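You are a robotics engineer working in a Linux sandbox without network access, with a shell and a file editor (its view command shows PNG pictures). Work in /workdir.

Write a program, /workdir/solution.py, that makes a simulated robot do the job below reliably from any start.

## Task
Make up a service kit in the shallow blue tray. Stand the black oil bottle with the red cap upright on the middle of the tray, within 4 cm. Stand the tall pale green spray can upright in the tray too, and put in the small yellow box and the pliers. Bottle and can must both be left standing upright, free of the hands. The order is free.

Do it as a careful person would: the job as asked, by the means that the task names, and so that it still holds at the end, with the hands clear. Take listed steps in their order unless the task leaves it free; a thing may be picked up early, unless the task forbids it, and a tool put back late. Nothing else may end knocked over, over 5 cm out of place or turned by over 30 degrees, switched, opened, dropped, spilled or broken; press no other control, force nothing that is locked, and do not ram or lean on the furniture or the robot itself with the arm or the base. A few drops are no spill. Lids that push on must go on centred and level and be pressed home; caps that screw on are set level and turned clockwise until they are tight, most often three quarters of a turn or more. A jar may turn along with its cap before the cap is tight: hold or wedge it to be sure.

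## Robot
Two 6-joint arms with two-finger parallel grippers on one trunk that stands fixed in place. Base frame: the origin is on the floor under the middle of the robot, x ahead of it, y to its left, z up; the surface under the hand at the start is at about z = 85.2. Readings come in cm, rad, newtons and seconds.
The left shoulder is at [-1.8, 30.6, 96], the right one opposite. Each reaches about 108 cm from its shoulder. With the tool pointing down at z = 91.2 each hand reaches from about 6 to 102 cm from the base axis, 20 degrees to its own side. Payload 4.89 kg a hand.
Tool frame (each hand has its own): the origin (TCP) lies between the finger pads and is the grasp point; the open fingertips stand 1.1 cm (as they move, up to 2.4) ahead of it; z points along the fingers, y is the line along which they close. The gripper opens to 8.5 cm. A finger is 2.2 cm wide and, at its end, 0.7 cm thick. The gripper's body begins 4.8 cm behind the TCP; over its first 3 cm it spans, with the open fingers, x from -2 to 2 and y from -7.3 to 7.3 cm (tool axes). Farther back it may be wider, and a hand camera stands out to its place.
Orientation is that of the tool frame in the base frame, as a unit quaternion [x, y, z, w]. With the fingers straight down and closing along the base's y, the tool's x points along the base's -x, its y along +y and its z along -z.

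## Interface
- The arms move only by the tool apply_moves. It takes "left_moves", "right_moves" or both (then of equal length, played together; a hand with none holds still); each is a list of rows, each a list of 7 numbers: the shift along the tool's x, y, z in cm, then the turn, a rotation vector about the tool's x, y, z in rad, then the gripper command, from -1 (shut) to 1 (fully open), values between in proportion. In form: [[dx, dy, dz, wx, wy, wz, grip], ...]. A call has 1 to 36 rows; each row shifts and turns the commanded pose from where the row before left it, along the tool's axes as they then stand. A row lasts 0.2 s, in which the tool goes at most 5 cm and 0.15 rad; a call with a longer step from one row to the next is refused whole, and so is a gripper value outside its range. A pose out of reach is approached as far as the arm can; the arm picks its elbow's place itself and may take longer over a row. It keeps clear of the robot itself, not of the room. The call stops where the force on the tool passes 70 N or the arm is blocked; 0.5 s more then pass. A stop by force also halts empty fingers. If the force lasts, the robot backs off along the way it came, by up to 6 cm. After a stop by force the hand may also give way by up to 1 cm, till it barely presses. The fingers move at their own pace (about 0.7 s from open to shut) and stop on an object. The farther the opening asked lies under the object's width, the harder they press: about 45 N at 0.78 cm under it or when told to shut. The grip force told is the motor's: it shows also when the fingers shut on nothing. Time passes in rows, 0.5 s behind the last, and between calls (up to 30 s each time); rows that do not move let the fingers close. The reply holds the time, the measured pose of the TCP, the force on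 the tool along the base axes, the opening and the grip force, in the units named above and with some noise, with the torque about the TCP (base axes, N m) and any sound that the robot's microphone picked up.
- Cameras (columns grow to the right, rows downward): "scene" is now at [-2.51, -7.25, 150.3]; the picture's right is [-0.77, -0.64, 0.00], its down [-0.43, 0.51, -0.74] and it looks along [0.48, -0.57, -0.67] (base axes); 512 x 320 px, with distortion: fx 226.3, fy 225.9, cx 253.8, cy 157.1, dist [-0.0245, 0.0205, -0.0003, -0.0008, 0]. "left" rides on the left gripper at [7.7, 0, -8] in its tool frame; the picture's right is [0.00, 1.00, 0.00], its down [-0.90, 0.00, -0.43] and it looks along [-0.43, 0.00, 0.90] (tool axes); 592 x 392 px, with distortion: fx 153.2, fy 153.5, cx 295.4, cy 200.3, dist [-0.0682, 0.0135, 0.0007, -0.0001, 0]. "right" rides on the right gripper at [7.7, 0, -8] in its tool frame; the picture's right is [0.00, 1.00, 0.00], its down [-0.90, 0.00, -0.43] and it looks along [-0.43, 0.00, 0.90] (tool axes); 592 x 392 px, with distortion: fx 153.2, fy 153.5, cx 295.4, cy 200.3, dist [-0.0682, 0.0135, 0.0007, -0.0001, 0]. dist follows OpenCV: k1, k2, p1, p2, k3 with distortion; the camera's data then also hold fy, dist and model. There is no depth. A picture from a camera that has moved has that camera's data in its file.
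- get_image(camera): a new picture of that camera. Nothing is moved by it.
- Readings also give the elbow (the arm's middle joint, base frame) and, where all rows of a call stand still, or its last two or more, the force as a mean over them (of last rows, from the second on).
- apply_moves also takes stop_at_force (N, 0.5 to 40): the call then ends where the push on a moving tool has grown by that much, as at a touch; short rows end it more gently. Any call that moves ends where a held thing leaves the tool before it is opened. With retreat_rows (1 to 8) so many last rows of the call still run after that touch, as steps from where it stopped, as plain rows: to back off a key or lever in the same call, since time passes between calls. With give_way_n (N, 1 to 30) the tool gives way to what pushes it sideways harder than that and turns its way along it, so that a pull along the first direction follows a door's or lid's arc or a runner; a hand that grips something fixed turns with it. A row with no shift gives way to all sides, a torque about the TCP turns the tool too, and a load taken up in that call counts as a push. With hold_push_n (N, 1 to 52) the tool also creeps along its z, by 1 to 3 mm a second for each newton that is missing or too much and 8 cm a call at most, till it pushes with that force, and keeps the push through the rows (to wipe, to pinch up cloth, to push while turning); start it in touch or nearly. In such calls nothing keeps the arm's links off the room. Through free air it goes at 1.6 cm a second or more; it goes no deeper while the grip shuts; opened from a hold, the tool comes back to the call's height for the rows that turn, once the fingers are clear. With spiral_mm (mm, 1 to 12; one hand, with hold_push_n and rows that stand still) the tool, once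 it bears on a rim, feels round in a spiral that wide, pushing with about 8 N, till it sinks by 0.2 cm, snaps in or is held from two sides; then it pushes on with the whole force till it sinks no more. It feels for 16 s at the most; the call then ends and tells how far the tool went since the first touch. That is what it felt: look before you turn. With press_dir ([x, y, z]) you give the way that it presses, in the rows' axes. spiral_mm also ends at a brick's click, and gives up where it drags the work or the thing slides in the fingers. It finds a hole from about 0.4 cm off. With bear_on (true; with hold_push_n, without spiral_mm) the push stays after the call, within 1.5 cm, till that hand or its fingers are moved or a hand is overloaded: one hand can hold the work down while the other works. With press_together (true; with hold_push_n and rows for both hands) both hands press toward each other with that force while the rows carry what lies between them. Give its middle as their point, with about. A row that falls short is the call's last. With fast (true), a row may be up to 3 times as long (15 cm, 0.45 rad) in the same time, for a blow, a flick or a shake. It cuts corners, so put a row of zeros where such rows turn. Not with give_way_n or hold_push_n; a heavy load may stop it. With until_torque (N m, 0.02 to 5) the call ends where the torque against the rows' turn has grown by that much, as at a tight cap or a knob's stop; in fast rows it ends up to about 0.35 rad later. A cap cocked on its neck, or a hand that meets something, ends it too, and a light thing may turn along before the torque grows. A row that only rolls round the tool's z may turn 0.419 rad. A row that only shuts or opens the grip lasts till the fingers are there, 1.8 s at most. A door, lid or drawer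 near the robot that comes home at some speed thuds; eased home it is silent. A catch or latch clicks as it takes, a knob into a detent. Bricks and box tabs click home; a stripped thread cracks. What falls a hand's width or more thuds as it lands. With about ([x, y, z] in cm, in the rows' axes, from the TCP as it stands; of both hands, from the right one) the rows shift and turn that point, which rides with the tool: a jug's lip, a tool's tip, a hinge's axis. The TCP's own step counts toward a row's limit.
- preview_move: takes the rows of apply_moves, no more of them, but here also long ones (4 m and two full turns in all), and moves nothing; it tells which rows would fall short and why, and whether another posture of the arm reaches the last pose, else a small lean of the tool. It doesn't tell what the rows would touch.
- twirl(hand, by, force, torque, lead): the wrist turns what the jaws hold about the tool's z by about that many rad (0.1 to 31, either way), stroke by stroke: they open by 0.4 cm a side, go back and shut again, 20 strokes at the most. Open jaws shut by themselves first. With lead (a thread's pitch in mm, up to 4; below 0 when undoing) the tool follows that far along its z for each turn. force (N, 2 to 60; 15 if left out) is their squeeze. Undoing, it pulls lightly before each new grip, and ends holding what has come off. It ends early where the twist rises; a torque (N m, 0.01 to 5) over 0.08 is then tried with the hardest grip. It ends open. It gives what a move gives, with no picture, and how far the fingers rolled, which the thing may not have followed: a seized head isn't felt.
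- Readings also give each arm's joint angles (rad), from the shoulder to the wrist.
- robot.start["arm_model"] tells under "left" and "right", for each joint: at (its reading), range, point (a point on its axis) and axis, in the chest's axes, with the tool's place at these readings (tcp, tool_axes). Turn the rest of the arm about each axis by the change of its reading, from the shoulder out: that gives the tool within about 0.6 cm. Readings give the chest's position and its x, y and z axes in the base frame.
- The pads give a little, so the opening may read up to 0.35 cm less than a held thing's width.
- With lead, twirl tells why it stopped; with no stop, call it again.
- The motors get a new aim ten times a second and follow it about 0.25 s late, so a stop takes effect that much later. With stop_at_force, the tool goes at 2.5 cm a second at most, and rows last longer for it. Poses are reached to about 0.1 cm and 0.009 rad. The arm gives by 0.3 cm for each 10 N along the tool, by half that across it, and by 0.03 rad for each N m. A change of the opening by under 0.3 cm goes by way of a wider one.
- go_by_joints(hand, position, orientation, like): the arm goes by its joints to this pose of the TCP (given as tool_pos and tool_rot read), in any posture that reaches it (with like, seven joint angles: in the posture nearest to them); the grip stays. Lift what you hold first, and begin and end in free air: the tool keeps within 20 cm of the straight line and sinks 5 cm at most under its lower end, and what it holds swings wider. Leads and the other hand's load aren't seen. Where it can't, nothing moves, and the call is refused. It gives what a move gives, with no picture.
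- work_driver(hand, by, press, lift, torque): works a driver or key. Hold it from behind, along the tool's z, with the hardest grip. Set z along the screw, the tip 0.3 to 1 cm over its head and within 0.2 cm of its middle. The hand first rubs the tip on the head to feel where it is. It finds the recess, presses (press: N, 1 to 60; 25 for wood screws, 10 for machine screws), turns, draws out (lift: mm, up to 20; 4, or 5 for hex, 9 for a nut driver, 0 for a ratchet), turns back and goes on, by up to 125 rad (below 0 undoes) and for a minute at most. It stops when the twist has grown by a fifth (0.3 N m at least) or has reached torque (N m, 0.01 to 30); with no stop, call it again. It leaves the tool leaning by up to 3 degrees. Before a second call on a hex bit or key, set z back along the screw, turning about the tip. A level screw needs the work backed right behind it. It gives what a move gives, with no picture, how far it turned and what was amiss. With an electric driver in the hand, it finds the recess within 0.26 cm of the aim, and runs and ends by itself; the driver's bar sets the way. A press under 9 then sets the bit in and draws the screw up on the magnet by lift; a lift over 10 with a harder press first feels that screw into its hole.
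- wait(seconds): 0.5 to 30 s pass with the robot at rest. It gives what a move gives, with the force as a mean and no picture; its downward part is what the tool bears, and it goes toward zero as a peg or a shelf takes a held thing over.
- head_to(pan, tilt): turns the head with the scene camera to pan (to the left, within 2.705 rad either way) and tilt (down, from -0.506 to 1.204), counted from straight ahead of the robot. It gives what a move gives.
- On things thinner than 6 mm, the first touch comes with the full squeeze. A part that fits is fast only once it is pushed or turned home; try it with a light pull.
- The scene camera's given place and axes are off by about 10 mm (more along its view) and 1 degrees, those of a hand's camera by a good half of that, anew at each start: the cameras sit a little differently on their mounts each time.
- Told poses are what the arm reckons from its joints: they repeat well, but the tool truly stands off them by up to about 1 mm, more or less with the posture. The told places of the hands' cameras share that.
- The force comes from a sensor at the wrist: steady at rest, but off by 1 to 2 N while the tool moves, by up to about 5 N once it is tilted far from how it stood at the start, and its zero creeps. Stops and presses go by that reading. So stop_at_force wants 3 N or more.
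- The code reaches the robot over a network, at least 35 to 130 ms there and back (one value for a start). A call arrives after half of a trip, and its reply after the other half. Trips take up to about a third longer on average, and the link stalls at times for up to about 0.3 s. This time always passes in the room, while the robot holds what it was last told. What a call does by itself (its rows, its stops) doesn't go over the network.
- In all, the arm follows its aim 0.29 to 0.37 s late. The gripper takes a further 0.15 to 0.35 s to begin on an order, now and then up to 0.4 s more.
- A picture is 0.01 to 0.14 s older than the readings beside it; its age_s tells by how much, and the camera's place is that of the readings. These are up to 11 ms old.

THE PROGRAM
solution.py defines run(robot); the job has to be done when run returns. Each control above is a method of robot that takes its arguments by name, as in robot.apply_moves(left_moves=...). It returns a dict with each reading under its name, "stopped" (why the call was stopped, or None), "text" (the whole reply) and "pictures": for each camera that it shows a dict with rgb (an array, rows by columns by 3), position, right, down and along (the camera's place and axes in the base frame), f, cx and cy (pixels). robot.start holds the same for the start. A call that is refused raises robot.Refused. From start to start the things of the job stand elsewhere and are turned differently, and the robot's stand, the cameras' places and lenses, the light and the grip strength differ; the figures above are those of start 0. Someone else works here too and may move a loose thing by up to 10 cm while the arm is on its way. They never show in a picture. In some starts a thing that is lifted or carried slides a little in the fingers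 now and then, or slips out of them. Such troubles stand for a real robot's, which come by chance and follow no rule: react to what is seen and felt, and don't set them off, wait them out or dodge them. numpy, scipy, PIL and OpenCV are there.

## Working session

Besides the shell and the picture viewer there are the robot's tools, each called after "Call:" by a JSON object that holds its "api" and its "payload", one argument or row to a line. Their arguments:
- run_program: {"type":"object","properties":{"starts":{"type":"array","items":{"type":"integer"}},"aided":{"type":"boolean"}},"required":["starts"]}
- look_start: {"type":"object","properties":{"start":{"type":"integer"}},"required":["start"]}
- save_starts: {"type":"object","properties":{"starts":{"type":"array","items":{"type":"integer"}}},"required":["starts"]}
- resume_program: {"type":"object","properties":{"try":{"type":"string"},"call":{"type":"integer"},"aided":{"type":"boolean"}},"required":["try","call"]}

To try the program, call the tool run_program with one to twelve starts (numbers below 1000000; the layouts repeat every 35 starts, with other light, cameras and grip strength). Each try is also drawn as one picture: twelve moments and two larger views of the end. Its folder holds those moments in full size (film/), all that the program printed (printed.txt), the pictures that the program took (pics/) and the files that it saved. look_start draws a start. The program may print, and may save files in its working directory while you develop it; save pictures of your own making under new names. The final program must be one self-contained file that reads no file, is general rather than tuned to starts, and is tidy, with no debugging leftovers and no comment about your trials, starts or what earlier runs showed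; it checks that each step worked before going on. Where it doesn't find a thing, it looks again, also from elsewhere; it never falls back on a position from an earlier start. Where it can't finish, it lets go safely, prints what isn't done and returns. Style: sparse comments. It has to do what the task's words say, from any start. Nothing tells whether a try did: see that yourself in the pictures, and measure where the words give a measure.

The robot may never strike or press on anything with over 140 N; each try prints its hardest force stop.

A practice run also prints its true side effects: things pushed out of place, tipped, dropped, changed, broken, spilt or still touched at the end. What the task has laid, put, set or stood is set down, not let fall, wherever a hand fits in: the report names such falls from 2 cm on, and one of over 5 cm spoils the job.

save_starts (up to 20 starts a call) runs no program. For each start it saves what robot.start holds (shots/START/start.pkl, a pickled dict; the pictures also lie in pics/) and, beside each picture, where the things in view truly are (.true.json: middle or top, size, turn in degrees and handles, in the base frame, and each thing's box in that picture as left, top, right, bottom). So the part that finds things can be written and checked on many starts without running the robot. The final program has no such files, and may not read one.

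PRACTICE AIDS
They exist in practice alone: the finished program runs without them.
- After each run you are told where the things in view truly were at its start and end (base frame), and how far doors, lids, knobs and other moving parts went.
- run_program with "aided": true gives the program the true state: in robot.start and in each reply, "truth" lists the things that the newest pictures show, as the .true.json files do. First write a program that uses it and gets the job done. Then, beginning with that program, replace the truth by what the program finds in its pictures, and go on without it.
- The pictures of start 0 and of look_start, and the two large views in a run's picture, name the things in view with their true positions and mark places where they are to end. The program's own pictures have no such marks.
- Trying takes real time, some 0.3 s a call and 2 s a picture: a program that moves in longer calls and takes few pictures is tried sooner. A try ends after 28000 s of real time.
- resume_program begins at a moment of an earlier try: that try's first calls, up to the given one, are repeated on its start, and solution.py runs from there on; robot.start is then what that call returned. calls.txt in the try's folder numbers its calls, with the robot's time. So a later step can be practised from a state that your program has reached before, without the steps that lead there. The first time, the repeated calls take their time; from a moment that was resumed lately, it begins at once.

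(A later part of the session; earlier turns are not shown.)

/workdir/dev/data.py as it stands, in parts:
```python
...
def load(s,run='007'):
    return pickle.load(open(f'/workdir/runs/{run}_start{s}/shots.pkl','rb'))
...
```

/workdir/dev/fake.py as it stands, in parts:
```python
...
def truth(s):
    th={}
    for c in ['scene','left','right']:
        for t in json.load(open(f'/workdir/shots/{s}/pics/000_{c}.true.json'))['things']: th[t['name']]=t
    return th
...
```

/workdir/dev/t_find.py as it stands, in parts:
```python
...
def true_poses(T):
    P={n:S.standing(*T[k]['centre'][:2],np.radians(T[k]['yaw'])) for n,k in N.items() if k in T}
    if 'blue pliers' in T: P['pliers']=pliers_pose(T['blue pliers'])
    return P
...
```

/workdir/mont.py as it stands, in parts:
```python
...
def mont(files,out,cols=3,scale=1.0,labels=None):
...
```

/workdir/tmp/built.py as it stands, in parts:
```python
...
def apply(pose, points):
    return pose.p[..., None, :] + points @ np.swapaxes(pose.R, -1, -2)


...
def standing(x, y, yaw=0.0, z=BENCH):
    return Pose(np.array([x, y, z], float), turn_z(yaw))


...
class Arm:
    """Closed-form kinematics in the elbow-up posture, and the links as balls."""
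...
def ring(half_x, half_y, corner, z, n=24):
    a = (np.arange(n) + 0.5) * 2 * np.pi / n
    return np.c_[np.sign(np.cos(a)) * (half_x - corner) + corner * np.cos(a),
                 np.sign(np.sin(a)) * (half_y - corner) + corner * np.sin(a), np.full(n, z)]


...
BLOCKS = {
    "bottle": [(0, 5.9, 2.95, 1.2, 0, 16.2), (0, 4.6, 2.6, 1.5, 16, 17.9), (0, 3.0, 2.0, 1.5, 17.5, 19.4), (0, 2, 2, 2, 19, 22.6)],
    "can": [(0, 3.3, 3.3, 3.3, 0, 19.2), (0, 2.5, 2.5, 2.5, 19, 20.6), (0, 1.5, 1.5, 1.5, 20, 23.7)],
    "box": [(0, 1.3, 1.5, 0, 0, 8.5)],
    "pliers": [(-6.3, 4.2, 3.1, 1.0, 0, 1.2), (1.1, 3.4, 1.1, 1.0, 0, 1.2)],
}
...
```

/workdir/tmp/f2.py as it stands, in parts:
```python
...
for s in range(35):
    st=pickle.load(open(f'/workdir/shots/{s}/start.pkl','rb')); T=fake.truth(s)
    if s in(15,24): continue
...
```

```bash
cd /workdir && cat src/e_room.py src/f_plan.py src/g_job.py
```

```text
# ---------------------------------------------------------------- clearance and paths

Grip = namedtuple("Grip", "hand opening held", defaults=(None,))  # held: (name, its pose in the tool frame)
LINKS = len(Arm.RADII)


class Room:
    """What is where, and how much room a hand's pose leaves."""

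    def __init__(self, arms, cameras):
        self.arms, self.cameras = arms, cameras
        self.things, self.resting = {}, {}
        self.clutter = self.bounds = None

    def fence(self, discs):
        """Keeps the arms over the area that these discs (x, y, radius) span: beyond it there may be walls."""
        outward = ring(1, 1, 1, 0, 32)[:, :2]
        self.bounds = outward, (discs[:, :2] @ outward.T + discs[:, 2:]).max(0)

    def within(self, points):
        outward, limits = self.bounds
        return (limits - points[..., :2] @ outward.T).min(-1)

    def with_things(self, **moved):
        room = copy.copy(self)
        room.things = {name: pose for name, pose in {**self.things, **moved}.items() if pose is not None}
        return room

    def body(self, grip, tool):
        arm = self.arms[grip.hand]
        q, ok, links = arm.solve(tool)
        hand = hand_balls(grip.opening, self.cameras[grip.hand])
        points, radii = np.concatenate([links, apply(tool, hand[:, :3])], -2), np.r_[arm.RADII, hand[:, 3]]
        return q, ok, points, radii

    def to_things(self, points, apart_from=()):
        return np.min([distance_to(name, pose, points) for name, pose in self.things.items() if name not in apart_from]
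                      + [np.full(points.shape[:-1], 20.0)], 0)

    def gaps(self, grip, tools, target=None):
        """Each ball's gap at each tool pose, less a margin for what isn't known exactly; the balls; the joints."""
        q, ok, points, radii = self.body(grip, tools)
        own, knuckles = len(radii), LINKS + FINGER_BALLS
        margin = np.r_[np.full(LINKS, 0.7), np.full(own - LINKS, 0.4)]
        if grip.held:
            balls = BALLS[grip.held[0]]
            points = np.concatenate([points, apply(compose(tools, grip.held[1]), balls[:, :3])], 1)
            radii, margin = np.r_[radii, balls[:, 3]], np.r_[margin, np.full(len(balls), 0.3)]
        gap = np.minimum(self.within(points), self.to_things(points, (target, grip.held and grip.held[0])))
        if self.clutter:
            gap[:, 2:] = np.minimum(gap[:, 2:], self.clutter.distance(points[:, 2:]))
        above = points[..., 2] - BENCH
        above[:, :2] += 5
        above[:, LINKS:knuckles] += 5
        above[:, knuckles:own] += 1
        above[:, own:] += 5
        gap = np.minimum(gap, above)
        trunk = np.hypot(points[..., 0] + 3, points[..., 1]) - 6
        gap = np.minimum(gap, trunk) - radii - margin

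        outer = np.r_[LINKS - 3:LINKS, LINKS + 8:len(radii)]
        own_arm = np.linalg.norm(points[:, outer, None] - points[:, None, :11], axis=-1) - radii[outer, None] - radii[:11]
        gap[:, outer] = np.minimum(gap[:, outer], own_arm.min(2) + 0.5)
        for hand, (other, other_radii) in self.resting.items():
            if hand != grip.hand:
                large = other_radii > 2
                apart = np.linalg.norm(points[:, :, None] - other[large], axis=-1) - np.maximum(other_radii[large], 8)
                gap = np.minimum(gap, apart.min(2) - radii - 1)
        if target in self.things:
            rest = np.r_[:LINKS, knuckles:own]
            touch = distance_to(target, self.things[target], points[:, rest]) - radii[rest]
            gap[:, rest] = np.minimum(gap[:, rest], 4 * (touch - 0.15))
        gap[~ok] = -20
        return gap, points, q

    def clearance(self, grip, tools, target=None):
        ok = self.arms[grip.hand].solve(tools)[1]
        least = np.full(ok.shape, -20.0)
        if ok.any():
            least[ok] = self.gaps(grip, nth(tools, ok), target)[0].min(1)
        return least

    def swing_gaps(self, grip, start, tools):
        """The shoulder's least gap as it swings round from the start to each pose, whatever the route."""
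        arm, angles = self.arms[grip.hand], np.linspace(-2.9, 2.9, 291)
        gaps = self.to_things(arm.shoulder(angles), (grip.held and grip.held[0],)) - arm.RADII[0] - 0.7
        at = np.clip(np.searchsorted(angles, arm.solve(start)[0][0]), 1, len(angles) - 1)
        gaps = np.where(gaps >= gaps[at - 1:at + 1].min(), np.maximum(gaps, 0.5), gaps)
        least = np.r_[np.minimum.accumulate(gaps[:at][::-1])[::-1], np.minimum.accumulate(gaps[at:])]
        return np.interp(arm.solve(tools)[0][..., 0], angles, least)

    def path_gap(self, grip, path, enough, target=None):
        """The least gap along the path. A ball that is in a tight spot at either end may stay as near to it."""
        gap, points, q = self.gaps(grip, path, target)
        if gap[1:].min(initial=0) <= -20 or np.abs(np.diff(q, axis=0)).max(initial=0) > 0.6:
            return -20.0
        credit = 0
        for end in (0, -1):
            near = np.clip(2 - np.linalg.norm(points - points[end], axis=-1) / 5, 0, 1)
            credit = np.maximum(credit, (enough - gap[end] + 0.25) * near * (gap > gap[end] - 0.25))
        return (gap + credit)[1:].min()

    def route(self, grip, start, goal, lowest=BENCH, enough=2.5):
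        """Up, across and down, no higher than needed. Returns the legs and their clearance."""
        across = np.cross(UP, unit((goal.p - start.p) * [1, 1, 0]))
        base = max(lowest, min(start.p[2], goal.p[2]))
        options = sorted(itertools.product((0, 1.5, 3, 4, 5, 6.5, 8, 11, 15, 20, 26, 33), (0, 6, -6, 13, -13), (0, 1)),
                         key=lambda o: o[0] + 0.4 * abs(o[1]) + 8 * o[2])
        best = (None, -np.inf)
        for rise, bow, long_way in options:
            a, b = (shifted(q, max(base + rise - q.p[2], 0) * UP) for q in (start, goal))
            middle = line(a, b, bow * across, long_way)
            if not self.arms[grip.hand].solve(middle)[1][1:].all():
                continue
            legs = [line(start, a), middle, line(b, goal)]
            gap = self.path_gap(grip, join(legs), enough)
            if gap >= enough:
                return legs, gap
            if gap > best[1] + 0.2:
                best = (legs, gap)
        return best


def line(start, goal, bow=0.0, long_way=False):
    """Poses from start to goal; the turn about the vertical is kept apart, so that upright stays upright."""
    spin = heading(goal.R @ start.R.T)
    if long_way:
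        spin -= np.copysign(2 * np.pi, spin)
    rest = turn_between(start.R, turn_z(-spin) @ goal.R)
    steps = max((np.linalg.norm(goal.p - start.p) + np.linalg.norm(bow)) / 2.0, (abs(spin) + np.linalg.norm(rest)) / 0.12)
    t = np.linspace(0, 1, int(np.ceil(steps)) + 1 + (steps == 0))[:, None]
    return Pose(start.p + t * (goal.p - start.p) + np.sin(np.pi * t) * bow, turn_z(spin * t[:, 0]) @ turn(t * rest) @ start.R)


def timed(path, speed, spin):
    """The path resampled to one pose a row, with a gentle start and end."""
    angles = Rotation.from_matrix(np.swapaxes(path.R[:-1], 1, 2) @ path.R[1:]).as_rotvec()
    cost = np.maximum(np.linalg.norm(np.diff(path.p, axis=0), axis=1) / speed, np.linalg.norm(angles, axis=1) / spin)
    clock = np.r_[0, np.cumsum(cost + 1e-9)]
    rows = 0 if clock[-1] < 0.01 else int(np.ceil(clock[-1])) + (2 if clock[-1] > 1 else 0)
    pace = np.minimum(1, np.minimum(np.arange(rows), np.arange(rows)[::-1]) / 3 + 1 / 3)
    at = np.interp(np.cumsum(pace) / max(pace.sum(), 1e-9) * clock[-1], clock, np.arange(len(clock)))
    i = np.minimum(at.astype(int), len(cost) - 1)
    t = (at - i)[:, None]
    return Pose(path.p[i] + t * (path.p[i + 1] - path.p[i]), path.R[i] @ turn(t * angles[i]))


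def camera_poses(room, grip, start, eyes, aims):
    """Tool poses within reach that put the camera at the eyes with the aims in the free part of its picture,
    and the effort of getting there."""
    eyes, aims = (np.repeat(a, 12, 0) for a in np.broadcast_arrays(eyes, aims))
    spins = np.arange(len(eyes)) * np.pi / 6
    z = unit(aims - eyes)
    x = unit(np.cross(np.c_[np.sin(spins), -np.cos(spins), 0 * spins], z))
    R = np.stack([x, np.cross(z, x), z], -1)
    tools = Pose(eyes - R @ room.cameras[grip.hand], R)
    q, ok, _ = room.arms[grip.hand].solve(tools)
    ok &= (z[:, 2] < -0.55) & (np.abs(q[:, 5]) < 2.6) & (room.swing_gaps(grip, start, tools) > 0.4)
    return nth(tools, ok), effort(room.arms[grip.hand], start, nth(tools, ok))


def effort(arm, start, tools):
    return np.abs(arm.solve(tools)[0] - arm.solve(start)[0]) @ [2, 1, 1, 1, 1, 1.5]


# ---------------------------------------------------------------- grips and places

HOVER = 7.0
WIDTH = {"bottle": 4.0, "can": 6.5, "box": 2.8, "pliers": 2.1}
APPROACH = {"bottle": 7.2, "can": FULL_OPEN, "box": 6.4, "pliers": 5.0}
RELEASE = {"bottle": 6.2, "can": FULL_OPEN, "box": 5.2, "pliers": 3.8}
MIDDLE = {"bottle": (0, 0, 9), "can": (0, 0, 10), "box": (0, 0, 4.25), "pliers": (-3, 0, 0.6)}
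ALL_ROUND = np.arange(24) * np.pi / 12

Plan = namedtuple("Plan", "tool legs gap merit")


def backed(tools, by):
    return Pose(tools.p - by * tools.R[..., 2], tools.R)


def grips(name, pose):
    """Tool poses that take hold of the thing, and how much each is disliked."""
    if name == "bottle":
        rows = [((0, 0, 21.3), yaw, lean, 0.012 * abs(lean)) for yaw in ALL_ROUND for lean in range(-60, 61, 15)]
    elif name == "can":
        rows = [((0, 0, height), yaw, side * lean, cost) for yaw in ALL_ROUND for side in (1, -1)
                for height, lean, cost in ((16.8, 55, 0.3), (15.5, 65, 0), (14.5, 78, 0.2))]
    elif name == "box" and lean_of(pose.R) < 0.5:
        rows = [((0, 0, 6.2), yaw, lean, 0.012 * abs(lean)) for yaw in ALL_ROUND[::6] for lean in range(-60, 61, 15)]
    else:
        long_axis = pose.R[:, 2 if name == "box" else 0]
        point = apply(pose, np.array([(0.3, 0, 0) if name == "pliers" else MIDDLE[name]]))[0]
        pose = standing(*point[:2], np.arctan2(long_axis[1], long_axis[0]), apply(pose, BALLS[name][:, :3])[:, 2].min() - 0.7)
        rows = [((0, 0, 0.15 + finger_reach(WIDTH[name]) * np.cos(np.radians(lean)) + 1.1 * np.sin(np.radians(abs(lean)))),
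                 yaw, lean, 0.04 * abs(lean)) for yaw in (0, np.pi) for lean in range(-40, 41, 10)]
    tools = stack([Pose(np.array(point, float), tool_axes(yaw, np.radians(lean))) for point, yaw, lean, _ in rows])
    return compose(pose, tools), np.array([row[3] for row in rows])


def in_tray(name, pose, tray):
    """How far the thing keeps within the tray's walls."""
    x, y, _ = np.moveaxis(apply(compose(invert(tray), pose), BALLS[name][:, :3]), -1, 0)
    return (-outline_distance(x, y, *TRAY_HALF, TRAY_CORNER) - 1.0 - BALLS[name][:, 3]).min(-1)


def is_done(name, things):
    if name not in things or "tray" not in things:
        return False
    pose, tray = things[name], things["tray"]
    if name == "bottle" and np.linalg.norm((pose.p - tray.p)[:2]) > 2.8:
        return False
    return in_tray(name, pose, tray) > -0.8 and (name in ("box", "pliers") or lean_of(pose.R) < 0.1)


def places(room, name, pose):
    """Poses for the thing in the tray, turned about the vertical from pose, and how much each is disliked."""
    tray = room.things["tray"]
    if name == "bottle":
        spots = np.array([(0, 0, 0), (1.5, 0, 0), (-1.5, 0, 0), (0, 1.5, 0), (0, -1.5, 0)])
        costs = np.linalg.norm(spots, axis=1)
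    else:
        spots = np.array([(side * x, y, 0) for side in (1, -1) for x in (10.5, 12, 13.5, 15) for y in (-7, -5, -2.5, 0, 2.5, 5, 7)])
        costs = np.zeros(len(spots))
    spots = apply(tray, spots)
    for other in {"bottle", "can"} & set(room.things) - {name}:
        if name != "pliers" and not is_done(other, room.things):
            lane = np.linspace(room.things[other].p, tray.p, 20)
            costs += 0.12 * np.clip(14 - np.linalg.norm(spots[:, None] - lane, axis=-1).min(1), 0, None)
    spots, costs = np.repeat(spots, 24, 0), np.repeat(costs, 24)
    R = np.tile(turn_z(ALL_ROUND + heading(tray.R) - (heading(pose.R) if name != "can" else 0)), (len(spots) // 24, 1, 1)) @ pose.R
    p = spots - (R @ MIDDLE[name]) * [1, 1, 0]
    p[:, 2] = TRAY_FLOOR - ((pose.R @ BALLS[name][:, :3].T)[2] - BALLS[name][:, 3]).min()
    poses = Pose(p, R)
    keep = in_tray(name, poses, tray) > 0.9
    if name != "bottle":
        balls = apply(poses, BALLS[name][:, :3])
        off_middle = (np.linalg.norm((balls - tray.p)[..., :2], axis=-1) - BALLS[name][:, 3]).min(1)
        keep &= off_middle > 7.5
        costs = costs + 0.25 * np.clip(10 - off_middle, 0, None)
    return nth(poses, keep), costs[keep]


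def strain(arm, tools):
    """Dislike of postures near the ends of the arm's reach and of its joints' ranges."""
    q = arm.solve(tools)[0]
    return np.clip(0.3 - np.minimum(q - arm.LOW, arm.HIGH - q), 0, None).sum(-1) * 4


def worth(gaps):
    return np.where(gaps > 0, 2.2 * np.sqrt(np.clip(gaps, 0, 2.5)), 5 * gaps - 1)


def rank_places(room, grip, start):
    """Tool poses that set the held thing down, best first; their gaps and merits."""
    name, in_hand = grip.held
    arm = room.arms[grip.hand]
    poses, costs = places(room, name, compose(start, in_hand))
    tools = compose(poses, invert(in_hand))
    swing = room.swing_gaps(grip, start, tools)
    keep = arm.solve(tools)[1] & arm.solve(backed(tools, HOVER))[1] & (swing > -0.5)
    tools, costs, swing = nth(tools, keep), costs[keep], swing[keep]
    gaps = np.minimum(room.clearance(grip._replace(opening=RELEASE[name]), tools), swing + 1)
    gaps = np.minimum(gaps, room.clearance(Grip(grip.hand, RELEASE[name]), backed(tools, HOVER), name))
    merits = worth(gaps) - costs - 0.06 * effort(arm, start, tools) - strain(arm, tools)
    order = np.argsort(-merits)
    return nth(tools, order), gaps[order], merits[order]


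def plan_carry(room, grip, start, tries=4):
    tools, gaps, merits = rank_places(room, grip, start)
    best = None
    for i in range(min(tries, len(gaps))):
        if best and best.merit > merits[i] - 0.4:
            break
        goal = shifted(nth(tools, i), 2.5 * UP)
        legs, gap = room.route(grip, start, goal, enough=1.0)
        if legs:
            height = legs[1].p[0, 2] - tools.p[i, 2]
            merit = merits[i] - 0.1 * max(height - 5, 0) + 3 * min(gap - 1, 0)
            if not best or merit > best.merit:
                best = Plan(nth(tools, i), legs, min(gap, gaps[i]), merit)
    return best


def plan_pick(room, hand, start, name):
    """The grip from which the thing can best be brought to a place in the tray, with the route to above it."""
    arm, pose, empty = room.arms[hand], room.things[name], Grip(hand, APPROACH[name])
    tools, costs = grips(name, pose)
    gaps = np.min([room.clearance(empty, backed(tools, by), name) for by in (0, HOVER / 2, HOVER)]
                  + [room.swing_gaps(empty, start, backed(tools, HOVER)) + 0.5], 0)
    merits = worth(gaps) - costs - 0.04 * effort(arm, start, tools) - strain(arm, tools)
    options = []
    for i in np.argsort(-merits):
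        if gaps[i] < -1 or (len(options) > 3 and merits[i] + 3.3 < sorted(o[0] for o in options)[-3]) or len(options) > 30:
            break
        grip = Grip(hand, WIDTH[name], (name, compose(invert(nth(tools, i)), pose)))
        place_merits = rank_places(room, grip, nth(tools, i))[2]
        if len(place_merits):
            options.append((merits[i] + place_merits[0], i, grip))
    best = None
    for promise, i, grip in sorted(options, reverse=True)[:5]:
        if best and best.merit > promise - 0.5:
            break
        tool = nth(tools, i)
        legs, gap = room.route(empty, start, backed(tool, HOVER))
        carry = gap > 0 and plan_carry(room, grip, shifted(tool, UP), tries=2)
        if carry and (not best or merits[i] + carry.merit > best.merit):
            best = Plan(tool, legs, min(gaps[i], gap, carry.gap), merits[i] + carry.merit)
    return best


# ---------------------------------------------------------------- the job

class Trouble(Exception):
    pass


class Job:
    def __init__(self, robot):
        self.robot, self.state = robot, dict(robot.start)
        pictures = robot.start["pictures"]
        self.cameras = {name: Camera(pictures[name], self.tool(name) if name in HANDS else None) for name in pictures}
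        self.room = Room({hand: Arm(hand, robot.start) for hand in HANDS}, {hand: self.cameras[hand].mount.p for hand in HANDS})
        self.views = [View(self.cameras[name], pictures[name], FULL_OPEN) for name in pictures]
        self.asked = dict.fromkeys(HANDS, FULL_OPEN)
        self.hand, self.held = None, None
        self.known_free = np.concatenate([np.c_[points[:, :2], radii + 8] for points, radii in map(self.body, HANDS)]
                                         + [[(*arm.base[:2], 26) for arm in self.room.arms.values()]])

    # ---- moving

    def tool(self, hand=None):
        hand = hand or self.hand
        return Pose(np.array(self.state[f"{hand}_tool_pos"], float), Rotation.from_quat(self.state[f"{hand}_tool_rot"]).as_matrix())

    def opening(self, hand=None):
        return float(np.clip(self.state[f"{hand or self.hand}_opening"], 0, FULL_OPEN))

    def grip(self, hand=None):
        return Grip(hand or self.hand, self.opening(hand), self.held)

    def body(self, hand):
        return self.room.body(self.grip(hand), self.tool(hand))[2:]

    def play(self, rows, hand=None, **options):
        hand = hand or self.hand
        rows = [[*map(float, row), 2 * self.asked[hand] / FULL_OPEN - 1] for row in rows]
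        self.state.update(self.robot.apply_moves(**{f"{hand}_moves": rows}, **options))
        return self.state["stopped"]

    def follow(self, legs, speed=4.0, spin=0.13, hand=None, **options):
        """Moves along the legs. Returns why it was stopped, if it was."""
        calls = [[]]
        for leg in legs:
            for piece in np.array_split(np.arange(len(leg.p) - 1), 1 + len(timed(leg, speed, spin).p) // 26):
                poses = timed(nth(leg, np.r_[piece, piece[-1] + 1]), speed, spin)
                if len(calls[-1]) + len(poses.p) > 36:
                    calls.append([])
                calls[-1] += [nth(poses, i) for i in range(len(poses.p))]
        for call in filter(None, calls):
            poses = stack([self.tool(hand)] + call)
            steps = compose(invert(nth(poses, slice(-1))), nth(poses, slice(1, None)))
            stopped = self.play(np.c_[steps.p, Rotation.from_matrix(steps.R).as_rotvec()], hand, **options)
            if stopped:
                return stopped
            if np.linalg.norm(self.tool(hand).p - call[-1].p) > 1.5:
                return "the arm fell short"
        return None

    def go(self, goal, lowest=BENCH, least=0.0):
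        """Takes the empty hand to goal by a clear route; False if there is none."""
        legs, gap = self.room.route(self.grip(), self.tool(), goal, lowest)
        if gap < least:
            return False
        stopped = self.follow(legs)
        if stopped:
            raise Trouble(stopped)
        return True

    # ---- looking

    def look(self, name=None):
        name = name or self.hand
        picture = self.robot.get_image(camera=name)["pictures"][name]
        return View(self.cameras[name], picture, self.opening(name) if name in HANDS else None)

    def level(self, points):
        inside = False
        if "tray" in self.room.things:
            x, y, _ = np.moveaxis((points - self.room.things["tray"].p) @ self.room.things["tray"].R, -1, 0)
            inside = outline_distance(x, y, *TRAY_HALF, TRAY_CORNER) < -1
        return np.where(inside, TRAY_FLOOR, BENCH + 0 * points[..., 0])

    def middle(self):
        return np.mean([pose.p for pose in self.room.things.values()], 0)

    def take_stock(self, views):
        """Finds the things in these views, and widens the fence to take them in."""
        things = self.room.things

        def plausible(p):
            return p[0] > 10 and np.hypot(*p[:2]) < 135 and ("tray" not in things or np.linalg.norm(p - things["tray"].p) < 70)

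        for name in PARTS:
            found = locate(name, views, self.level if name != "tray" else lambda p: BENCH, plausible)
            if found and found.score > (0.8 if name == "can" else 0.6):
                things[name] = found.pose
        if self.hand and self.cameras[self.hand].calibrated:
            found = locate_pliers(views, self.level, self.middle(), 50)
            if found.score > 0.8:
                things["pliers"] = found.pose
        self.room.fence(np.concatenate([self.known_free, np.reshape([(*pose.p[:2], 15) for pose in things.values()], (-1, 3))]))

    def prepare(self):
        self.take_stock(self.views)
        self.hand = min(HANDS, key=lambda hand: np.linalg.norm(self.room.arms[hand].base - self.middle()))
        for hand in HANDS:
            tool = self.tool(hand)
            self.follow([line(tool, shifted(tool, max(BENCH + 39 - tool.p[2], 0) * UP))], hand=hand)
        for hand in set(HANDS) - {self.hand}:
            arm = self.room.arms[hand]
            self.follow([line(self.tool(hand), Pose(arm.base + [36, 12, 28] * arm.mirror, self.tool(hand).R))], hand=hand)
            self.room.resting[hand] = self.body(hand)

    def stereo_poses(self, tool):
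        axes = tool.R @ self.cameras[self.hand].mount.R
        return [shifted(tool, -BASELINE * axes[..., 0]), shifted(tool, -BASELINE * axes[..., 1]), tool]

    def next_station(self, seen):
        """Goes to the clear place that adds most to what the views have shown of the bench."""
        middle, camera, things = self.middle(), self.cameras[self.hand], self.room.things
        spots = np.concatenate([level_grid(middle, 54, 9, BENCH + height).reshape(-1, 3) for height in (0, 21)])
        apart = np.min([np.linalg.norm((spots - pose.p)[:, :2], axis=1) for pose in things.values()], 0)
        worth = np.exp(-(apart / (22 if len(things) == 5 else 40)) ** 2)
        worth *= np.clip((spots[:, 0] - min(pose.p[0] for pose in things.values())) / 10 + 1, 0, 1)
        eyes = np.concatenate([level_grid(middle, 42, 7, BENCH + height).reshape(-1, 3) for height in (46, 52)])
        aims = np.concatenate([share * middle + (1 - share) * (eyes * [1, 1, 0] + BENCH * UP) for share in (0.2, 0.7)])
        tools, efforts = camera_poses(self.room, self.grip(), self.tool(), np.tile(eyes, (2, 1)), aims)

        def sight(poses):
            rays = spots - poses.p[:, None]
            x, y = np.moveaxis(camera.project(rays @ poses.R), -1, 0) / np.reshape(camera.rays.shape[1::-1], (2, 1, 1))
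            rays = unit(rays)
            return rays, np.clip((-rays[..., 2] - 0.4) * 4, 0, 1) * (np.abs(x - 0.5) < 0.42) * (y > 0.08) * (y < 0.62)

        rays, shown = sight(compose(tools, camera.mount))
        novelty, unlike = np.ones(shown.shape), np.ones(len(efforts))
        for view in seen:
            old_rays, old = sight(stack([view.pose]))
            novelty *= 1 - old * (0.3 + 0.7 * np.exp(-((rays - old_rays) ** 2).sum(-1) / 0.25))
            unlike = np.minimum(unlike, np.linalg.norm(tools.R[..., 1] - view.tool.R[:, 1], axis=1))
        gain = (shown * novelty) @ worth
        merit = gain / gain.max() + 0.3 * unlike - 0.02 * efforts
        for batch in np.array_split(np.argsort(-merit), 1 + len(merit) // 200):
            gaps = [self.room.clearance(self.grip(), poses) for poses in self.stereo_poses(nth(tools, batch))]
            for i in batch[np.min(gaps, 0) > 0.5][:2]:
                poses = self.stereo_poses(nth(tools, i))
                if self.go(poses[0], lowest=BENCH + 34, least=0.4):
                    return poses
        raise Trouble("no place to look from")

    def survey(self):
        stations, mains = [], []
        camera = self.cameras[self.hand]
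        while len(stations) < 5 or (len(self.room.things) < 5 and len(stations) < 9):
            views = []
            for pose in self.next_station(mains):
                self.follow([line(self.tool(), pose)])
                views.append(self.look())
            stations.append(views)
            mains.append(views[-1])
            if len(stations) in (3, 5, 7):
                calibrate(camera, mains + [view for view in self.views if view.camera is camera], self.middle())
            self.take_stock(mains + [view for view in self.views if view.camera is camera or not camera.calibrated])
        self.stations = stations
```

```bash
cd /workdir && cat dev/mk.py dev/dbg.py dev/lib.py dev/data.py dev/t_plan.py dev/t_why.py dev/b_survey.py; ls dev runs v | head -150
```

```text
import sys,glob
src=''.join(open(f).read() for f in sorted(glob.glob('/workdir/src/[a-z]_*.py')))
if len(sys.argv)>1 and sys.argv[1]=='final': out=src
else:
    out=src+open('/workdir/dev/dbg.py').read()+(open('/workdir/dev/'+sys.argv[1]).read() if len(sys.argv)>1 else 'BODY=_run\n')
open('/workdir/solution.py','w').write(out); compile(out,'s','exec'); print(out.count('\n'),'lines')


# ---- development wrapper
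import pickle, time, traceback
LOG=open('log.txt','w')
def log(*a):
    LOG.write(' '.join(str(np.round(x,2).tolist()) if isinstance(x,(np.ndarray,float)) else str(x) for x in a)+'\n'); LOG.flush()
class Spy:
    def __init__(s,robot): s.r=robot; s.start=robot.start; s.Refused=robot.Refused; s.shots=[]; s.state=dict(robot.start); s.n=0
    def __getattr__(s,k):
        f=getattr(s.r,k)
        def call(**kw):
            r=f(**kw); s.n+=1
            if k=='get_image':
                c=kw['camera']; d=dict(r['pictures'][c]); d['cam']=c; d['truth']=r.get('truth'); d['opening']=s.state.get(c+'_opening'); d['time']=s.state['time_s']; s.shots.append(d)
                log('#%d pic %d %s'%(s.n,len(s.shots)-1,c))
            elif k!='preview_move':
                s.state.update(r); h='left' if 'left_moves' in kw else 'right' if 'right_moves' in kw else getattr(s,'h','right'); s.h=h
                log('#%d t=%.1f'%(s.n,r['time_s']),k[:5],h[0],len(kw.get(h+'_moves',[])),{a:b for a,b in kw.items() if 'moves' not in a} or '','p',np.array(r[h+'_tool_pos']),'o',r[h+'_opening'],'F',np.array(r.get(h+'_mean force',r[h+'_ft_force'])),'q1',r[h+'_joint angles'][0],r['stopped'] or '',[l for l in r['text'].split('\n') if any(w in l for w in('sound','hardest','heard'))] or '')
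            return r
        return call
_run=globals().get('run')
def run(robot):
    spy=Spy(robot)
    try: BODY(spy)
    except Exception: log(traceback.format_exc()); print(traceback.format_exc()[-600:])
    finally: pickle.dump(dict(shots=spy.shots,start=dict(robot.start)),open('shots.pkl','wb'))
import sys,types,glob,os
sys.path[:0]=['/workdir','/workdir/dev']
def build(skip=()):
    return ''.join(open(f).read() for f in sorted(glob.glob('/workdir/src/[a-z]_*.py')) if os.path.basename(f)[0] not in skip)
open('/workdir/tmp/built.py','w').write(build())
sys.path.insert(0,'/workdir/tmp')
import built as S
from data import *
import numpy as np,cv2,time,pickle
from mont import mont
from scipy.spatial.transform import Rotation
def tool_of(d,h): return S.Pose(np.array(d[h+'_tool_pos'],float),Rotation.from_quat(d[h+'_tool_rot']).as_matrix())
def views_of(D,fix=None):
    h=D['shots'][0]['cam']; cam=S.Camera(D['start']['pictures'][h],tool_of(D['start'],h))
    if fix is not None: cam.fix=fix; cam.calibrated=True
    V=[S.View(cam,p,8.5) for p in [D['start']['pictures'][h]]+D['shots']]
    T=truth(D); mid=np.mean([T[n]['centre'] for n in('motor oil bottle','parts cleaner can','parts cleaner can','blue parts tray')],0)
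    return cam,V,T,mid
def dots(view,box,s,pts,gam=.7):
    x0,y0,x1,y1=box
    im=cv2.resize(np.ascontiguousarray(view.rgb[y0:y1,x0:x1,::-1]),None,fx=s,fy=s,interpolation=cv2.INTER_CUBIC)
    im=(255*(im/255.)**gam).astype(np.uint8)
    for P,c in pts:
        for u in view.project(np.array(P,float)):
            cv2.circle(im,(int((u[0]-x0+.5)*s),int((u[1]-y0+.5)*s)),1,c,-1)
    return im
import pickle,glob,numpy as np
def load(s,run='007'):
    return pickle.load(open(f'/workdir/runs/{run}_start{s}/shots.pkl','rb'))
SET=[1,4,6,9,10,13,15,21,24,28,30,34]
def truth(D):
    T={t['name']:t for t in D['start']['truth']}
    for s in D['shots']:
        for t in s['truth'] or []: T[t['name']]=t
    return T
from t_find import *
import fake,copy
CL=pickle.load(open('/workdir/tmp/clutter.pkl','rb'))
def setup(s):
    r=fake.Fake(s); T=fake.truth(s); P=true_poses(T)
    if s==15: P['pliers']=pliers_pose(dict(centre=[90,38,0],yaw=-90))
    if s in (15,24): c=CL[s]
    else:
        c=copy.copy(CL[34]); sh=np.array([0,T['sliding vice jaw']['centre'][1]+24.3,0]); c.origin=c.origin+sh; c.bench=c.bench+sh[:2]
    j=S.Job(r); j.take_stock=lambda v:None; j.room.things=P; j.prepare(); j.room.clutter=c
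    j.room.fence(np.concatenate([j.known_free,[(*p.p[:2],15) for p in P.values()],np.c_[c.bench,np.full(len(c.bench),5)]]))
    return j
def desc(t): return 'lean %3.0f dir %4.0f'%(np.degrees(np.arctan2(t.R[2,0],-t.R[2,2])),np.degrees(np.arctan2(-t.R[0,1],t.R[1,1]))+180 )
def sim(j,verbose=True):
    room=j.room; start=j.tool(); out=[]; todo=['box','pliers','can','bottle']; worst=9
    while todo:
        t=time.time(); plans=[]
        for n in todo:
            p=S.plan_pick(room,j.hand,start,n)
            if p: plans.append((p.gap,n,p))
            if p and p.gap>.5: break
        if not plans: out.append('NO PLAN %s'%todo); worst=-9; break
        _,n,p=max(plans); todo.remove(n); g=S.Grip(j.hand,S.WIDTH[n],(n,S.compose(S.invert(p.tool),room.things[n])))
        c=S.plan_carry(room,g,S.shifted(p.tool,S.UP)); room.things[n]=S.compose(c.tool,g.held[1]); start=S.backed(c.tool,S.HOVER)
        loc=room.things['tray'].R.T@(S.apply(room.things[n],np.array([S.MIDDLE[n]]))[0]-room.things['tray'].p); worst=min(worst,p.gap)
        out.append('%s g%.1f l%.0f h%.0f (%.0f,%.0f) %.0fs'%(n[:3],p.gap,np.degrees(np.arctan2(p.tool.R[2,0],-p.tool.R[2,2])),c.legs[1].p[0,2]-c.tool.p[2],loc[0],loc[1],time.time()-t))
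    return worst,' | '.join(out)
if __name__=='__main__':
    for s in map(int,sys.argv[1:]): print(s,sim(setup(s))[1],flush=True)
from t_plan import *
def why(room,grip,tools,target=None):
    if tools.p.ndim==1: tools=S.stack([tools])
    g,pts,q=room.gaps(grip,tools,target); i,b=np.unravel_index(g.argmin(),g.shape); p=pts[i,b]
    d={n:S.distance_to(n,P,p) for n,P in room.things.items() if not(grip.held and n==grip.held[0])}; d['clutter']=room.clutter.distance(p[None])[0]; d['bench']=p[2]-S.BENCH; d['fence']=room.within(p)
    return 'gap %.1f step %d/%d ball %d at %s %s'%(g.min(),i,len(g),b,np.round(p),[(k,round(float(v),1)) for k,v in sorted(d.items(),key=lambda x:x[1])[:2]])
def explain(j,n,start):
    room=j.room; p=S.plan_pick(room,j.hand,start,n)
    if not p: print(n,'none'); return start
    e=S.Grip(j.hand,S.APPROACH[n]); g=S.Grip(j.hand,S.WIDTH[n],(n,S.compose(S.invert(p.tool),room.things[n])))
    c=S.plan_carry(room,g,S.shifted(p.tool,S.UP))
    print(n,'gap %.1f'%p.gap,'z',np.round(p.tool.R[:,2],1),'-> z',np.round(c.tool.R[:,2],1),np.round(c.tool.p),'h %.0f'%(c.legs[1].p[0,2]-c.tool.p[2]))
    print('   grasp',why(room,e,S.stack([S.backed(p.tool,b) for b in(0,3.5,7)]),n)); print('   carry',why(room,g,S.join(c.legs))); print('   place',why(room,g._replace(opening=S.RELEASE[n]),c.tool))
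    room.things[n]=S.compose(c.tool,g.held[1]); return S.backed(c.tool,7)
if __name__=='__main__':
  for a in sys.argv[1:]:
    s,o=a.split(':'); j=setup(int(s)); st=j.tool(); print('==',s)
    for k in o: st=explain(j,dict(x='box',p='pliers',c='can',b='bottle')[k],st)
def BODY(robot):
    j=Job(robot); j.prepare(); j.survey(); log({n:np.round(p.p,1) for n,p in j.room.things.items()})
dev:
b_survey.py
base0.py
camtools.py
data.py
dbg.py
e1.py
e2.py
e3.py
e4.py
fake.py
kin0.py
lib.py
mk.py
t_b.py
t_b2.py
t_cal.py
t_col.py
t_find.py
t_mask.py
t_pl0.py
t_pl1.py
t_plan.py
t_st.py
t_st2.py
t_st3.py
t_start.py
t_why.py

runs:
003_start15
004_start0
005_start0
005_start2
005_start34
006_start18
007_start1
007_start10
007_start13
007_start15
007_start21
007_start24
007_start28
007_start30
007_start34
007_start4
007_start6
007_start9
008_start1
008_start15
008_start21
008_start24
008_start28
008_start32
008_start34
008_start9

v:
a.png
all_right.png
b.png
c.png
m.png
survey1.png
survey15.png
```

```bash
cd /workdir && cat dev/fake.py dev/t_find.py dev/t_st3.py dev/t_st2.py mont.py; ls runs/008_start1 runs/008_start1/film; ls start0/pics shots | head -60
```

```text
import pickle,json,numpy as np
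from scipy.spatial.transform import Rotation
def truth(s):
    th={}
    for c in ['scene','left','right']:
        for t in json.load(open(f'/workdir/shots/{s}/pics/000_{c}.true.json'))['things']: th[t['name']]=t
    return th
class Fake:
    def __init__(s,n):
        s.start=pickle.load(open(f'/workdir/shots/{n}/start.pkl','rb')); s.start['truth']=list(truth(n).values()); s.st=dict(s.start)
    def apply_moves(s,**k):
        for h in('left','right'):
            for r in k.get(h+'_moves',[]):
                assert np.linalg.norm(r[:3])<=5 and np.linalg.norm(r[3:6])<=.15,r
                R=Rotation.from_quat(s.st[h+'_tool_rot']); s.st[h+'_tool_pos']=list(s.st[h+'_tool_pos']+R.apply(r[:3])); s.st[h+'_tool_rot']=list((R*Rotation.from_rotvec(r[3:6])).as_quat()); s.st['time_s']+=.2
        return dict(s.st,stopped=None)
    def get_image(s,camera): return s.start
from lib import *
fix=pickle.load(open('/workdir/tmp/fix.pkl','rb'))
N={'tray':'blue parts tray','bottle':'motor oil bottle','can':'parts cleaner can','box':'yellow spark plug box'}
PER={'tray':180,'bottle':180,'can':1e-3,'box':90,'pliers':360}
def pliers_pose(t,off=126):
    p=S.standing(*t['centre'][:2],np.radians(t['yaw'])); return S.compose(p,S.Pose(np.array([-.8,3.3,0]),S.turn_z(np.radians(off))))
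def true_poses(T):
    P={n:S.standing(*T[k]['centre'][:2],np.radians(T[k]['yaw'])) for n,k in N.items() if k in T}
    if 'blue pliers' in T: P['pliers']=pliers_pose(T['blue pliers'])
    return P
def err(n,r,P):
    if r is None: return '%s NONE'%n
    return '%s %.2f %3.0f° s%.2f%s'%(n,np.linalg.norm((r.pose.p-P[n].p)[:2]),S.wrap(np.degrees(S.heading(r.pose.R)-S.heading(P[n].R)),PER[n]),r.score,'' if r.pose.R[2,2]>.9 else ' LYING')
level=lambda p: S.BENCH+0*p[...,0]
if __name__=='__main__':
  for s in SET:
    D=load(s); cam,V,T,mid=views_of(D,fix[s]); P=true_poses(T); out=[]
    for n in N:
        t=time.time(); r=S.locate(n,V,level,lambda p:np.linalg.norm((p-mid)[:2])<60); out.append(err(n,r,P)+' %.1fs'%(time.time()-t))
    t=time.time(); r=S.locate_pliers(V,level,mid,45); out.append(err('pliers',r,P)+' %.1fs'%(time.time()-t))
    print(s,' | '.join(out),flush=True)
from t_st2 import *
S.BASELINE=4.5
def draw(c,P,room=None):
    h=c.heights-3
    im=cv2.applyColorMap(np.uint8(np.clip((h+2)*8,0,255)),cv2.COLORMAP_TURBO); im[c.heights==0]=0
    b=(c.bench-c.origin[:2]).round().astype(int); m=c.heights[b[:,0],b[:,1]]==0; im[b[m,0],b[m,1]]=70
    k=4; im=cv2.resize(im,None,fx=k,fy=k,interpolation=cv2.INTER_NEAREST)
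    for n,p in P.items():
        for (mid,hx,hy,cr,lo,hi) in S.BLOCKS.get(n,[(0,20,12.5,2.8,0,0)])[:1+(n=='pliers')]:
            q=S.apply(p,S.ring(hx,hy,cr,0)+[mid,0,0])-c.origin+.5
            cv2.polylines(im,[np.int32(q[:,1::-1]*k)],True,(255,255,255),1)
    return np.ascontiguousarray(im[::-1,::-1])
if __name__=='__main__':
  ims=[]; out={}
  for s in SET8:
    cam,V,T,mid=prep(s); P=true_poses(T); D=load(s,'008'); h=D['shots'][0]['cam']; t=time.time()
    room=S.Room({k:S.Arm(k,D['start']) for k in S.HANDS},{k:cam.mount.p for k in S.HANDS}); room.things=P
    c=S.Clutter(np.mean([p.p for p in P.values()],0))
    for k in range(5):
        st=V[1+3*k:4+3*k]; _,_,pts,rad=room.body(S.Grip(h,8.5),st[-1].tool)
        def known(x):
            return (room.to_things(x)<2)|((np.linalg.norm(x[:,None]-pts[:S.LINKS:2],axis=-1)-rad[:S.LINKS:2]).min(1)<4)
        c.add(st,known)
    c.settle(room.to_things); print(s,time.time()-t)
    ims.append(draw(c,P)); c.cells=c.solid=c.empty=None; out[s]=c
  pickle.dump(out,open('/workdir/tmp/clutter.pkl','wb'))
  mont(ims,'/workdir/v/m.png',4,.9,SET8)
from t_find import *
SET8=[1,9,15,21,24,28,32,34]
def prep(s,run='008'):
    D=load(s,run); cam,V,T,mid=views_of(D); 
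    try: cam.fix=pickle.load(open(f'/workdir/tmp/fix{run}_{s}.pkl','rb')); cam.calibrated=True
    except Exception:
        S.calibrate(cam,V[0::3],mid); pickle.dump(cam.fix,open(f'/workdir/tmp/fix{run}_{s}.pkl','wb'))
    for v in V: v.update()
    return cam,V,T,mid
def ranges(main,other,rays):
    x=S.unit(other.pose.p-main.pose.p); z=S.unit(main.pose.R[:,2]-x*(x@main.pose.R[:,2])); R=np.c_[x,np.cross(z,x),z]
    loc=rays@R; f=150.; uv=loc[...,:2]/loc[...,2:]*f
    lo=np.maximum(uv.min((0,1)),-340)-[64,0]; hi=np.minimum(uv.max((0,1)),340)
    u,v=np.meshgrid(np.arange(lo[0],hi[0]),np.arange(lo[1],hi[1]))
    far=np.stack([u,v,0*u+f],-1)@R.T
    (a,fa),(b,fb)=(w.sample(np.uint8(np.clip((w.logs-2.9)*95,0,255)),w.pose.p+far) for w in(main,other))
    m=cv2.StereoSGBM_create(0,64,5,P1=600,P2=2400,disp12MaxDiff=1,preFilterCap=31,uniquenessRatio=10,speckleWindowSize=60,speckleRange=1,mode=cv2.STEREO_SGBM_MODE_HH4)
    d=m.compute(a,b).astype(np.float32)/16
    cols=np.clip(np.arange(d.shape[1])-np.rint(d).astype(int),0,d.shape[1]-1)
    d[~fa|~np.take_along_axis(fb,cols,1)|(d<2)]=np.nan
    dd=cv2.remap(d,np.float32(uv-lo),None,cv2.INTER_NEAREST,borderValue=np.nan)
    return f*np.linalg.norm(other.pose.p-main.pose.p)/dd/loc[...,2]
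if __name__=='__main__':
    ims=[]
    for s in (1,15):
        cam,V,T,mid=prep(s)
        for k in (0,1,3):
            a,b,m=V[1+3*k:4+3*k]; t=time.time(); rays=S.unit(cam.rays)@m.pose.R.T
            r1,r2=ranges(m,a,rays),ranges(m,b,rays); 
            def col(r):
                h=m.pose.p[2]+r*rays[...,2]-S.BENCH
                im=cv2.applyColorMap(np.uint8(np.clip(np.nan_to_num((h+4)*8),0,255)),cv2.COLORMAP_TURBO); im[np.isnan(h)]=0; return im
            r=np.where(np.abs(1/r1-1/r2)<.0014,(r1+r2)/2,np.nan)
            ims+=[np.ascontiguousarray(m.rgb[...,::-1]),col(r1),col(r2),col(r)]
        print(time.time()-t)
    mont(ims,'/workdir/v/m.png',4,.75)
import cv2,numpy as np,sys
def mont(files,out,cols=3,scale=1.0,labels=None):
    ims=[cv2.imread(f) if isinstance(f,str) else f for f in files]
    h=max(i.shape[0] for i in ims);w=max(i.shape[1] for i in ims)
    rows=(len(ims)+cols-1)//cols
    M=np.zeros((rows*h,cols*w,3),np.uint8)
    for k,i in enumerate(ims):
        i=i.copy()
        if labels: cv2.putText(i,str(labels[k]),(4,16),0,0.5,(0,255,0),1)
        M[k//cols*h:k//cols*h+i.shape[0],k%cols*w:k%cols*w+i.shape[1]]=i
    if scale!=1: M=cv2.resize(M,None,fx=scale,fy=scale,interpolation=cv2.INTER_CUBIC if scale>1 else cv2.INTER_AREA)
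    cv2.imwrite(out,M)
if __name__=='__main__':
    mont(sys.argv[4:],sys.argv[1],int(sys.argv[2]),float(sys.argv[3]),[f[-28:] for f in sys.argv[4:]])
runs/008_start1:
calls.txt
film
film.png
log.txt
pics
printed.txt
shots.pkl
solution.py

runs/008_start1/film:
00_0s.png
01_8s.png
02_8s.png
03_14s.png
04_21s.png
05_21s.png
06_30s.png
07_30s.png
08_39s.png
09_53s.png
10_53s.png
11_57s.png
shots:
0
1
10
11
12
13
14
15
16
17
18
19
2
20
21
22
23
24
25
26
27
28
29
3
30
31
32
33
34
4
5
6
7
8
9

start0/pics:
000_left.json
000_left.png
000_right.json
000_right.png
000_scene.json
000_scene.png
```

View /workdir/start0/pics/000_scene.png

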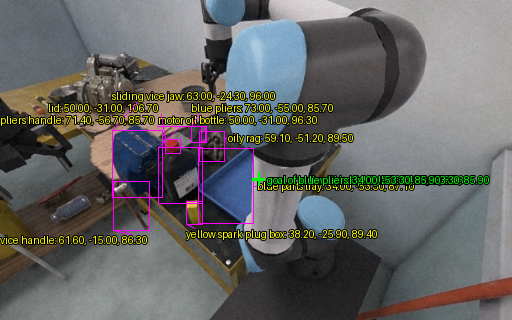

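View /workdir/runs/008_start1/film.png

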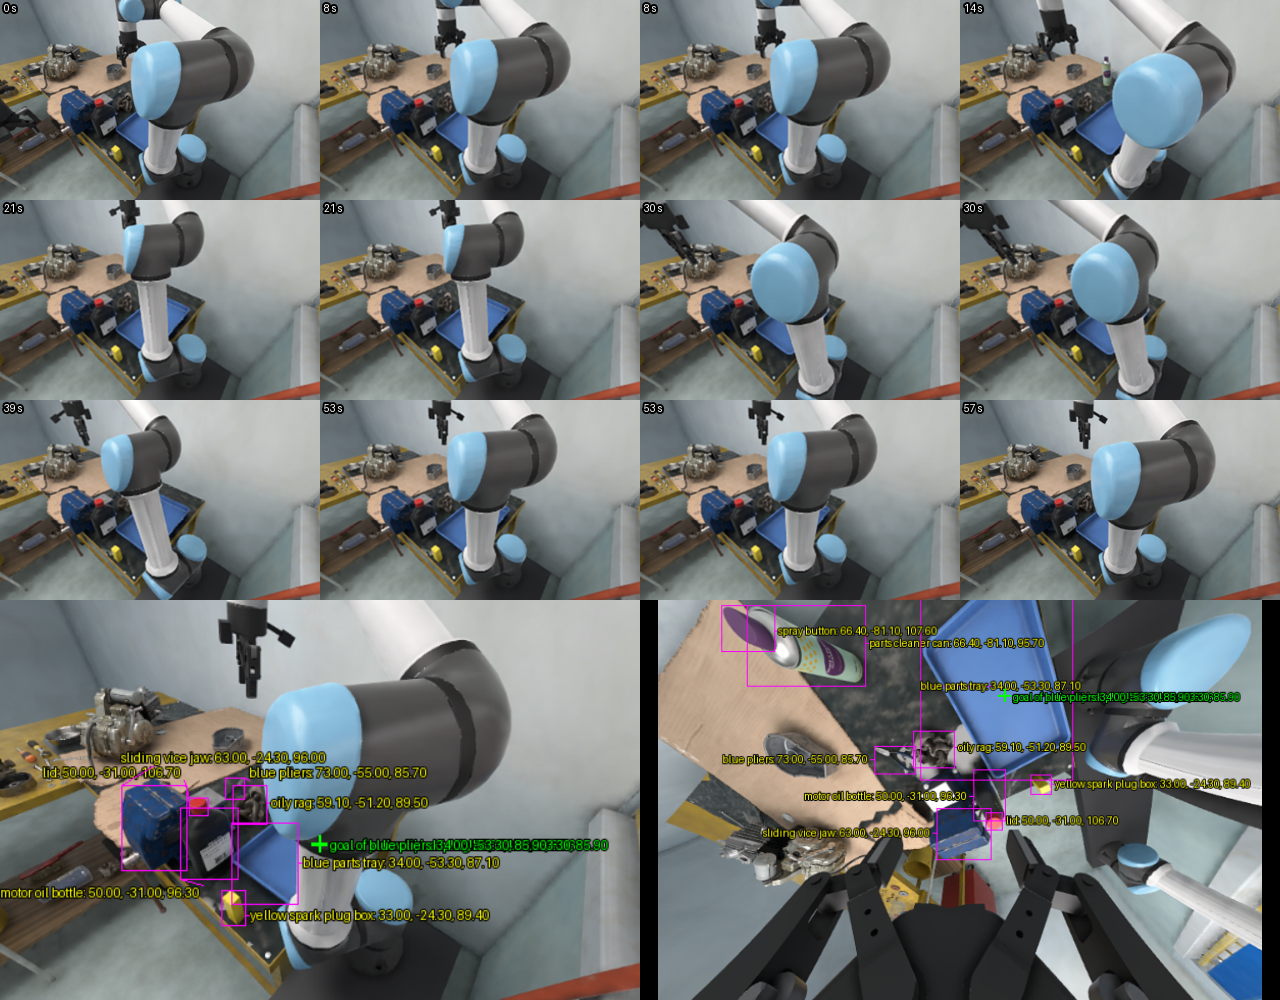

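```bash
cd /workdir/dev && cat > t_lay.py <<'E'
from t_plan import *
ims=[]
for s in range(35):
    T=fake.truth(s); P=true_poses(T); st=pickle.load(open(f'/workdir/shots/{s}/start.pkl','rb'))
    im=np.full((260,260,3),255,np.uint8); k=2
    y0=-90 if s not in(15,24) else -40
    def px(p): p=np.atleast_2d(p); return np.int32(np.c_[260-(p[:,1]-y0)*k,260-(p[:,0]+15)*k])
    col=dict(tray=(255,0,0),bottle=(0,0,0),can=(0,160,0),box=(0,180,220),pliers=(200,0,200))
    for n,p in P.items():
        for (mid,hx,hy,cr,lo,hi) in S.BLOCKS.get(n,[(0,20,12.5,2.8,0,0)])[:1+(n=='pliers')]:
            cv2.polylines(im,[px(S.apply(p,S.ring(hx,hy,cr,0)+[mid,0,0]))],True,col[n],1)
    for n in T:
        if 'vice' in n or 'rag' in n:
            t=T[n]; cv2.polylines(im,[px(S.apply(S.standing(*t['centre'][:2],np.radians(t['yaw'])),S.ring(t['size'][0]/2,t['size'][1]/2,0,0)))],True,(128,128,128),1)
    for h in S.HANDS:
        b=S.Arm(h,st).base; cv2.circle(im,tuple(map(int,px(b)[0])),int(23*k),(0,0,255),1)
    cv2.putText(im,str(s),(4,16),0,.6,(0,0,0),2); cv2.rectangle(im,(0,0),(259,259),(0,0,0),1)
    ims.append(im)
mont(ims,'/workdir/v/lay.png',7,1)
E
python t_lay.py
```

```text
Traceback (most recent call last):
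  File "/workdir/dev/t_lay.py", line 14, in <module>
    t=T[n]; cv2.polylines(im,[px(S.apply(S.standing(*t['centre'][:2],np.radians(t['yaw'])),S.ring(t['size'][0]/2,t['size'][1]/2,0,0)))],True,(128,128,128),1)
                                                                                ~^^^^^^^
KeyError: 'yaw'
```

View /workdir/v/lay.png

```text
The path /workdir/v/lay.png does not exist. Please provide a valid path.
```

```bash
cd /workdir/dev && sed -i "s/np.radians(t\['yaw'\])),S.ring(t/np.radians(t.get('yaw',0))),S.ring(t/; s/if 'vice' in n or 'rag' in n:/if ('vice' in n or 'rag' in n) and 'size' in T[n]:/" t_lay.py && python t_lay.py
```

```text
(no output)
```

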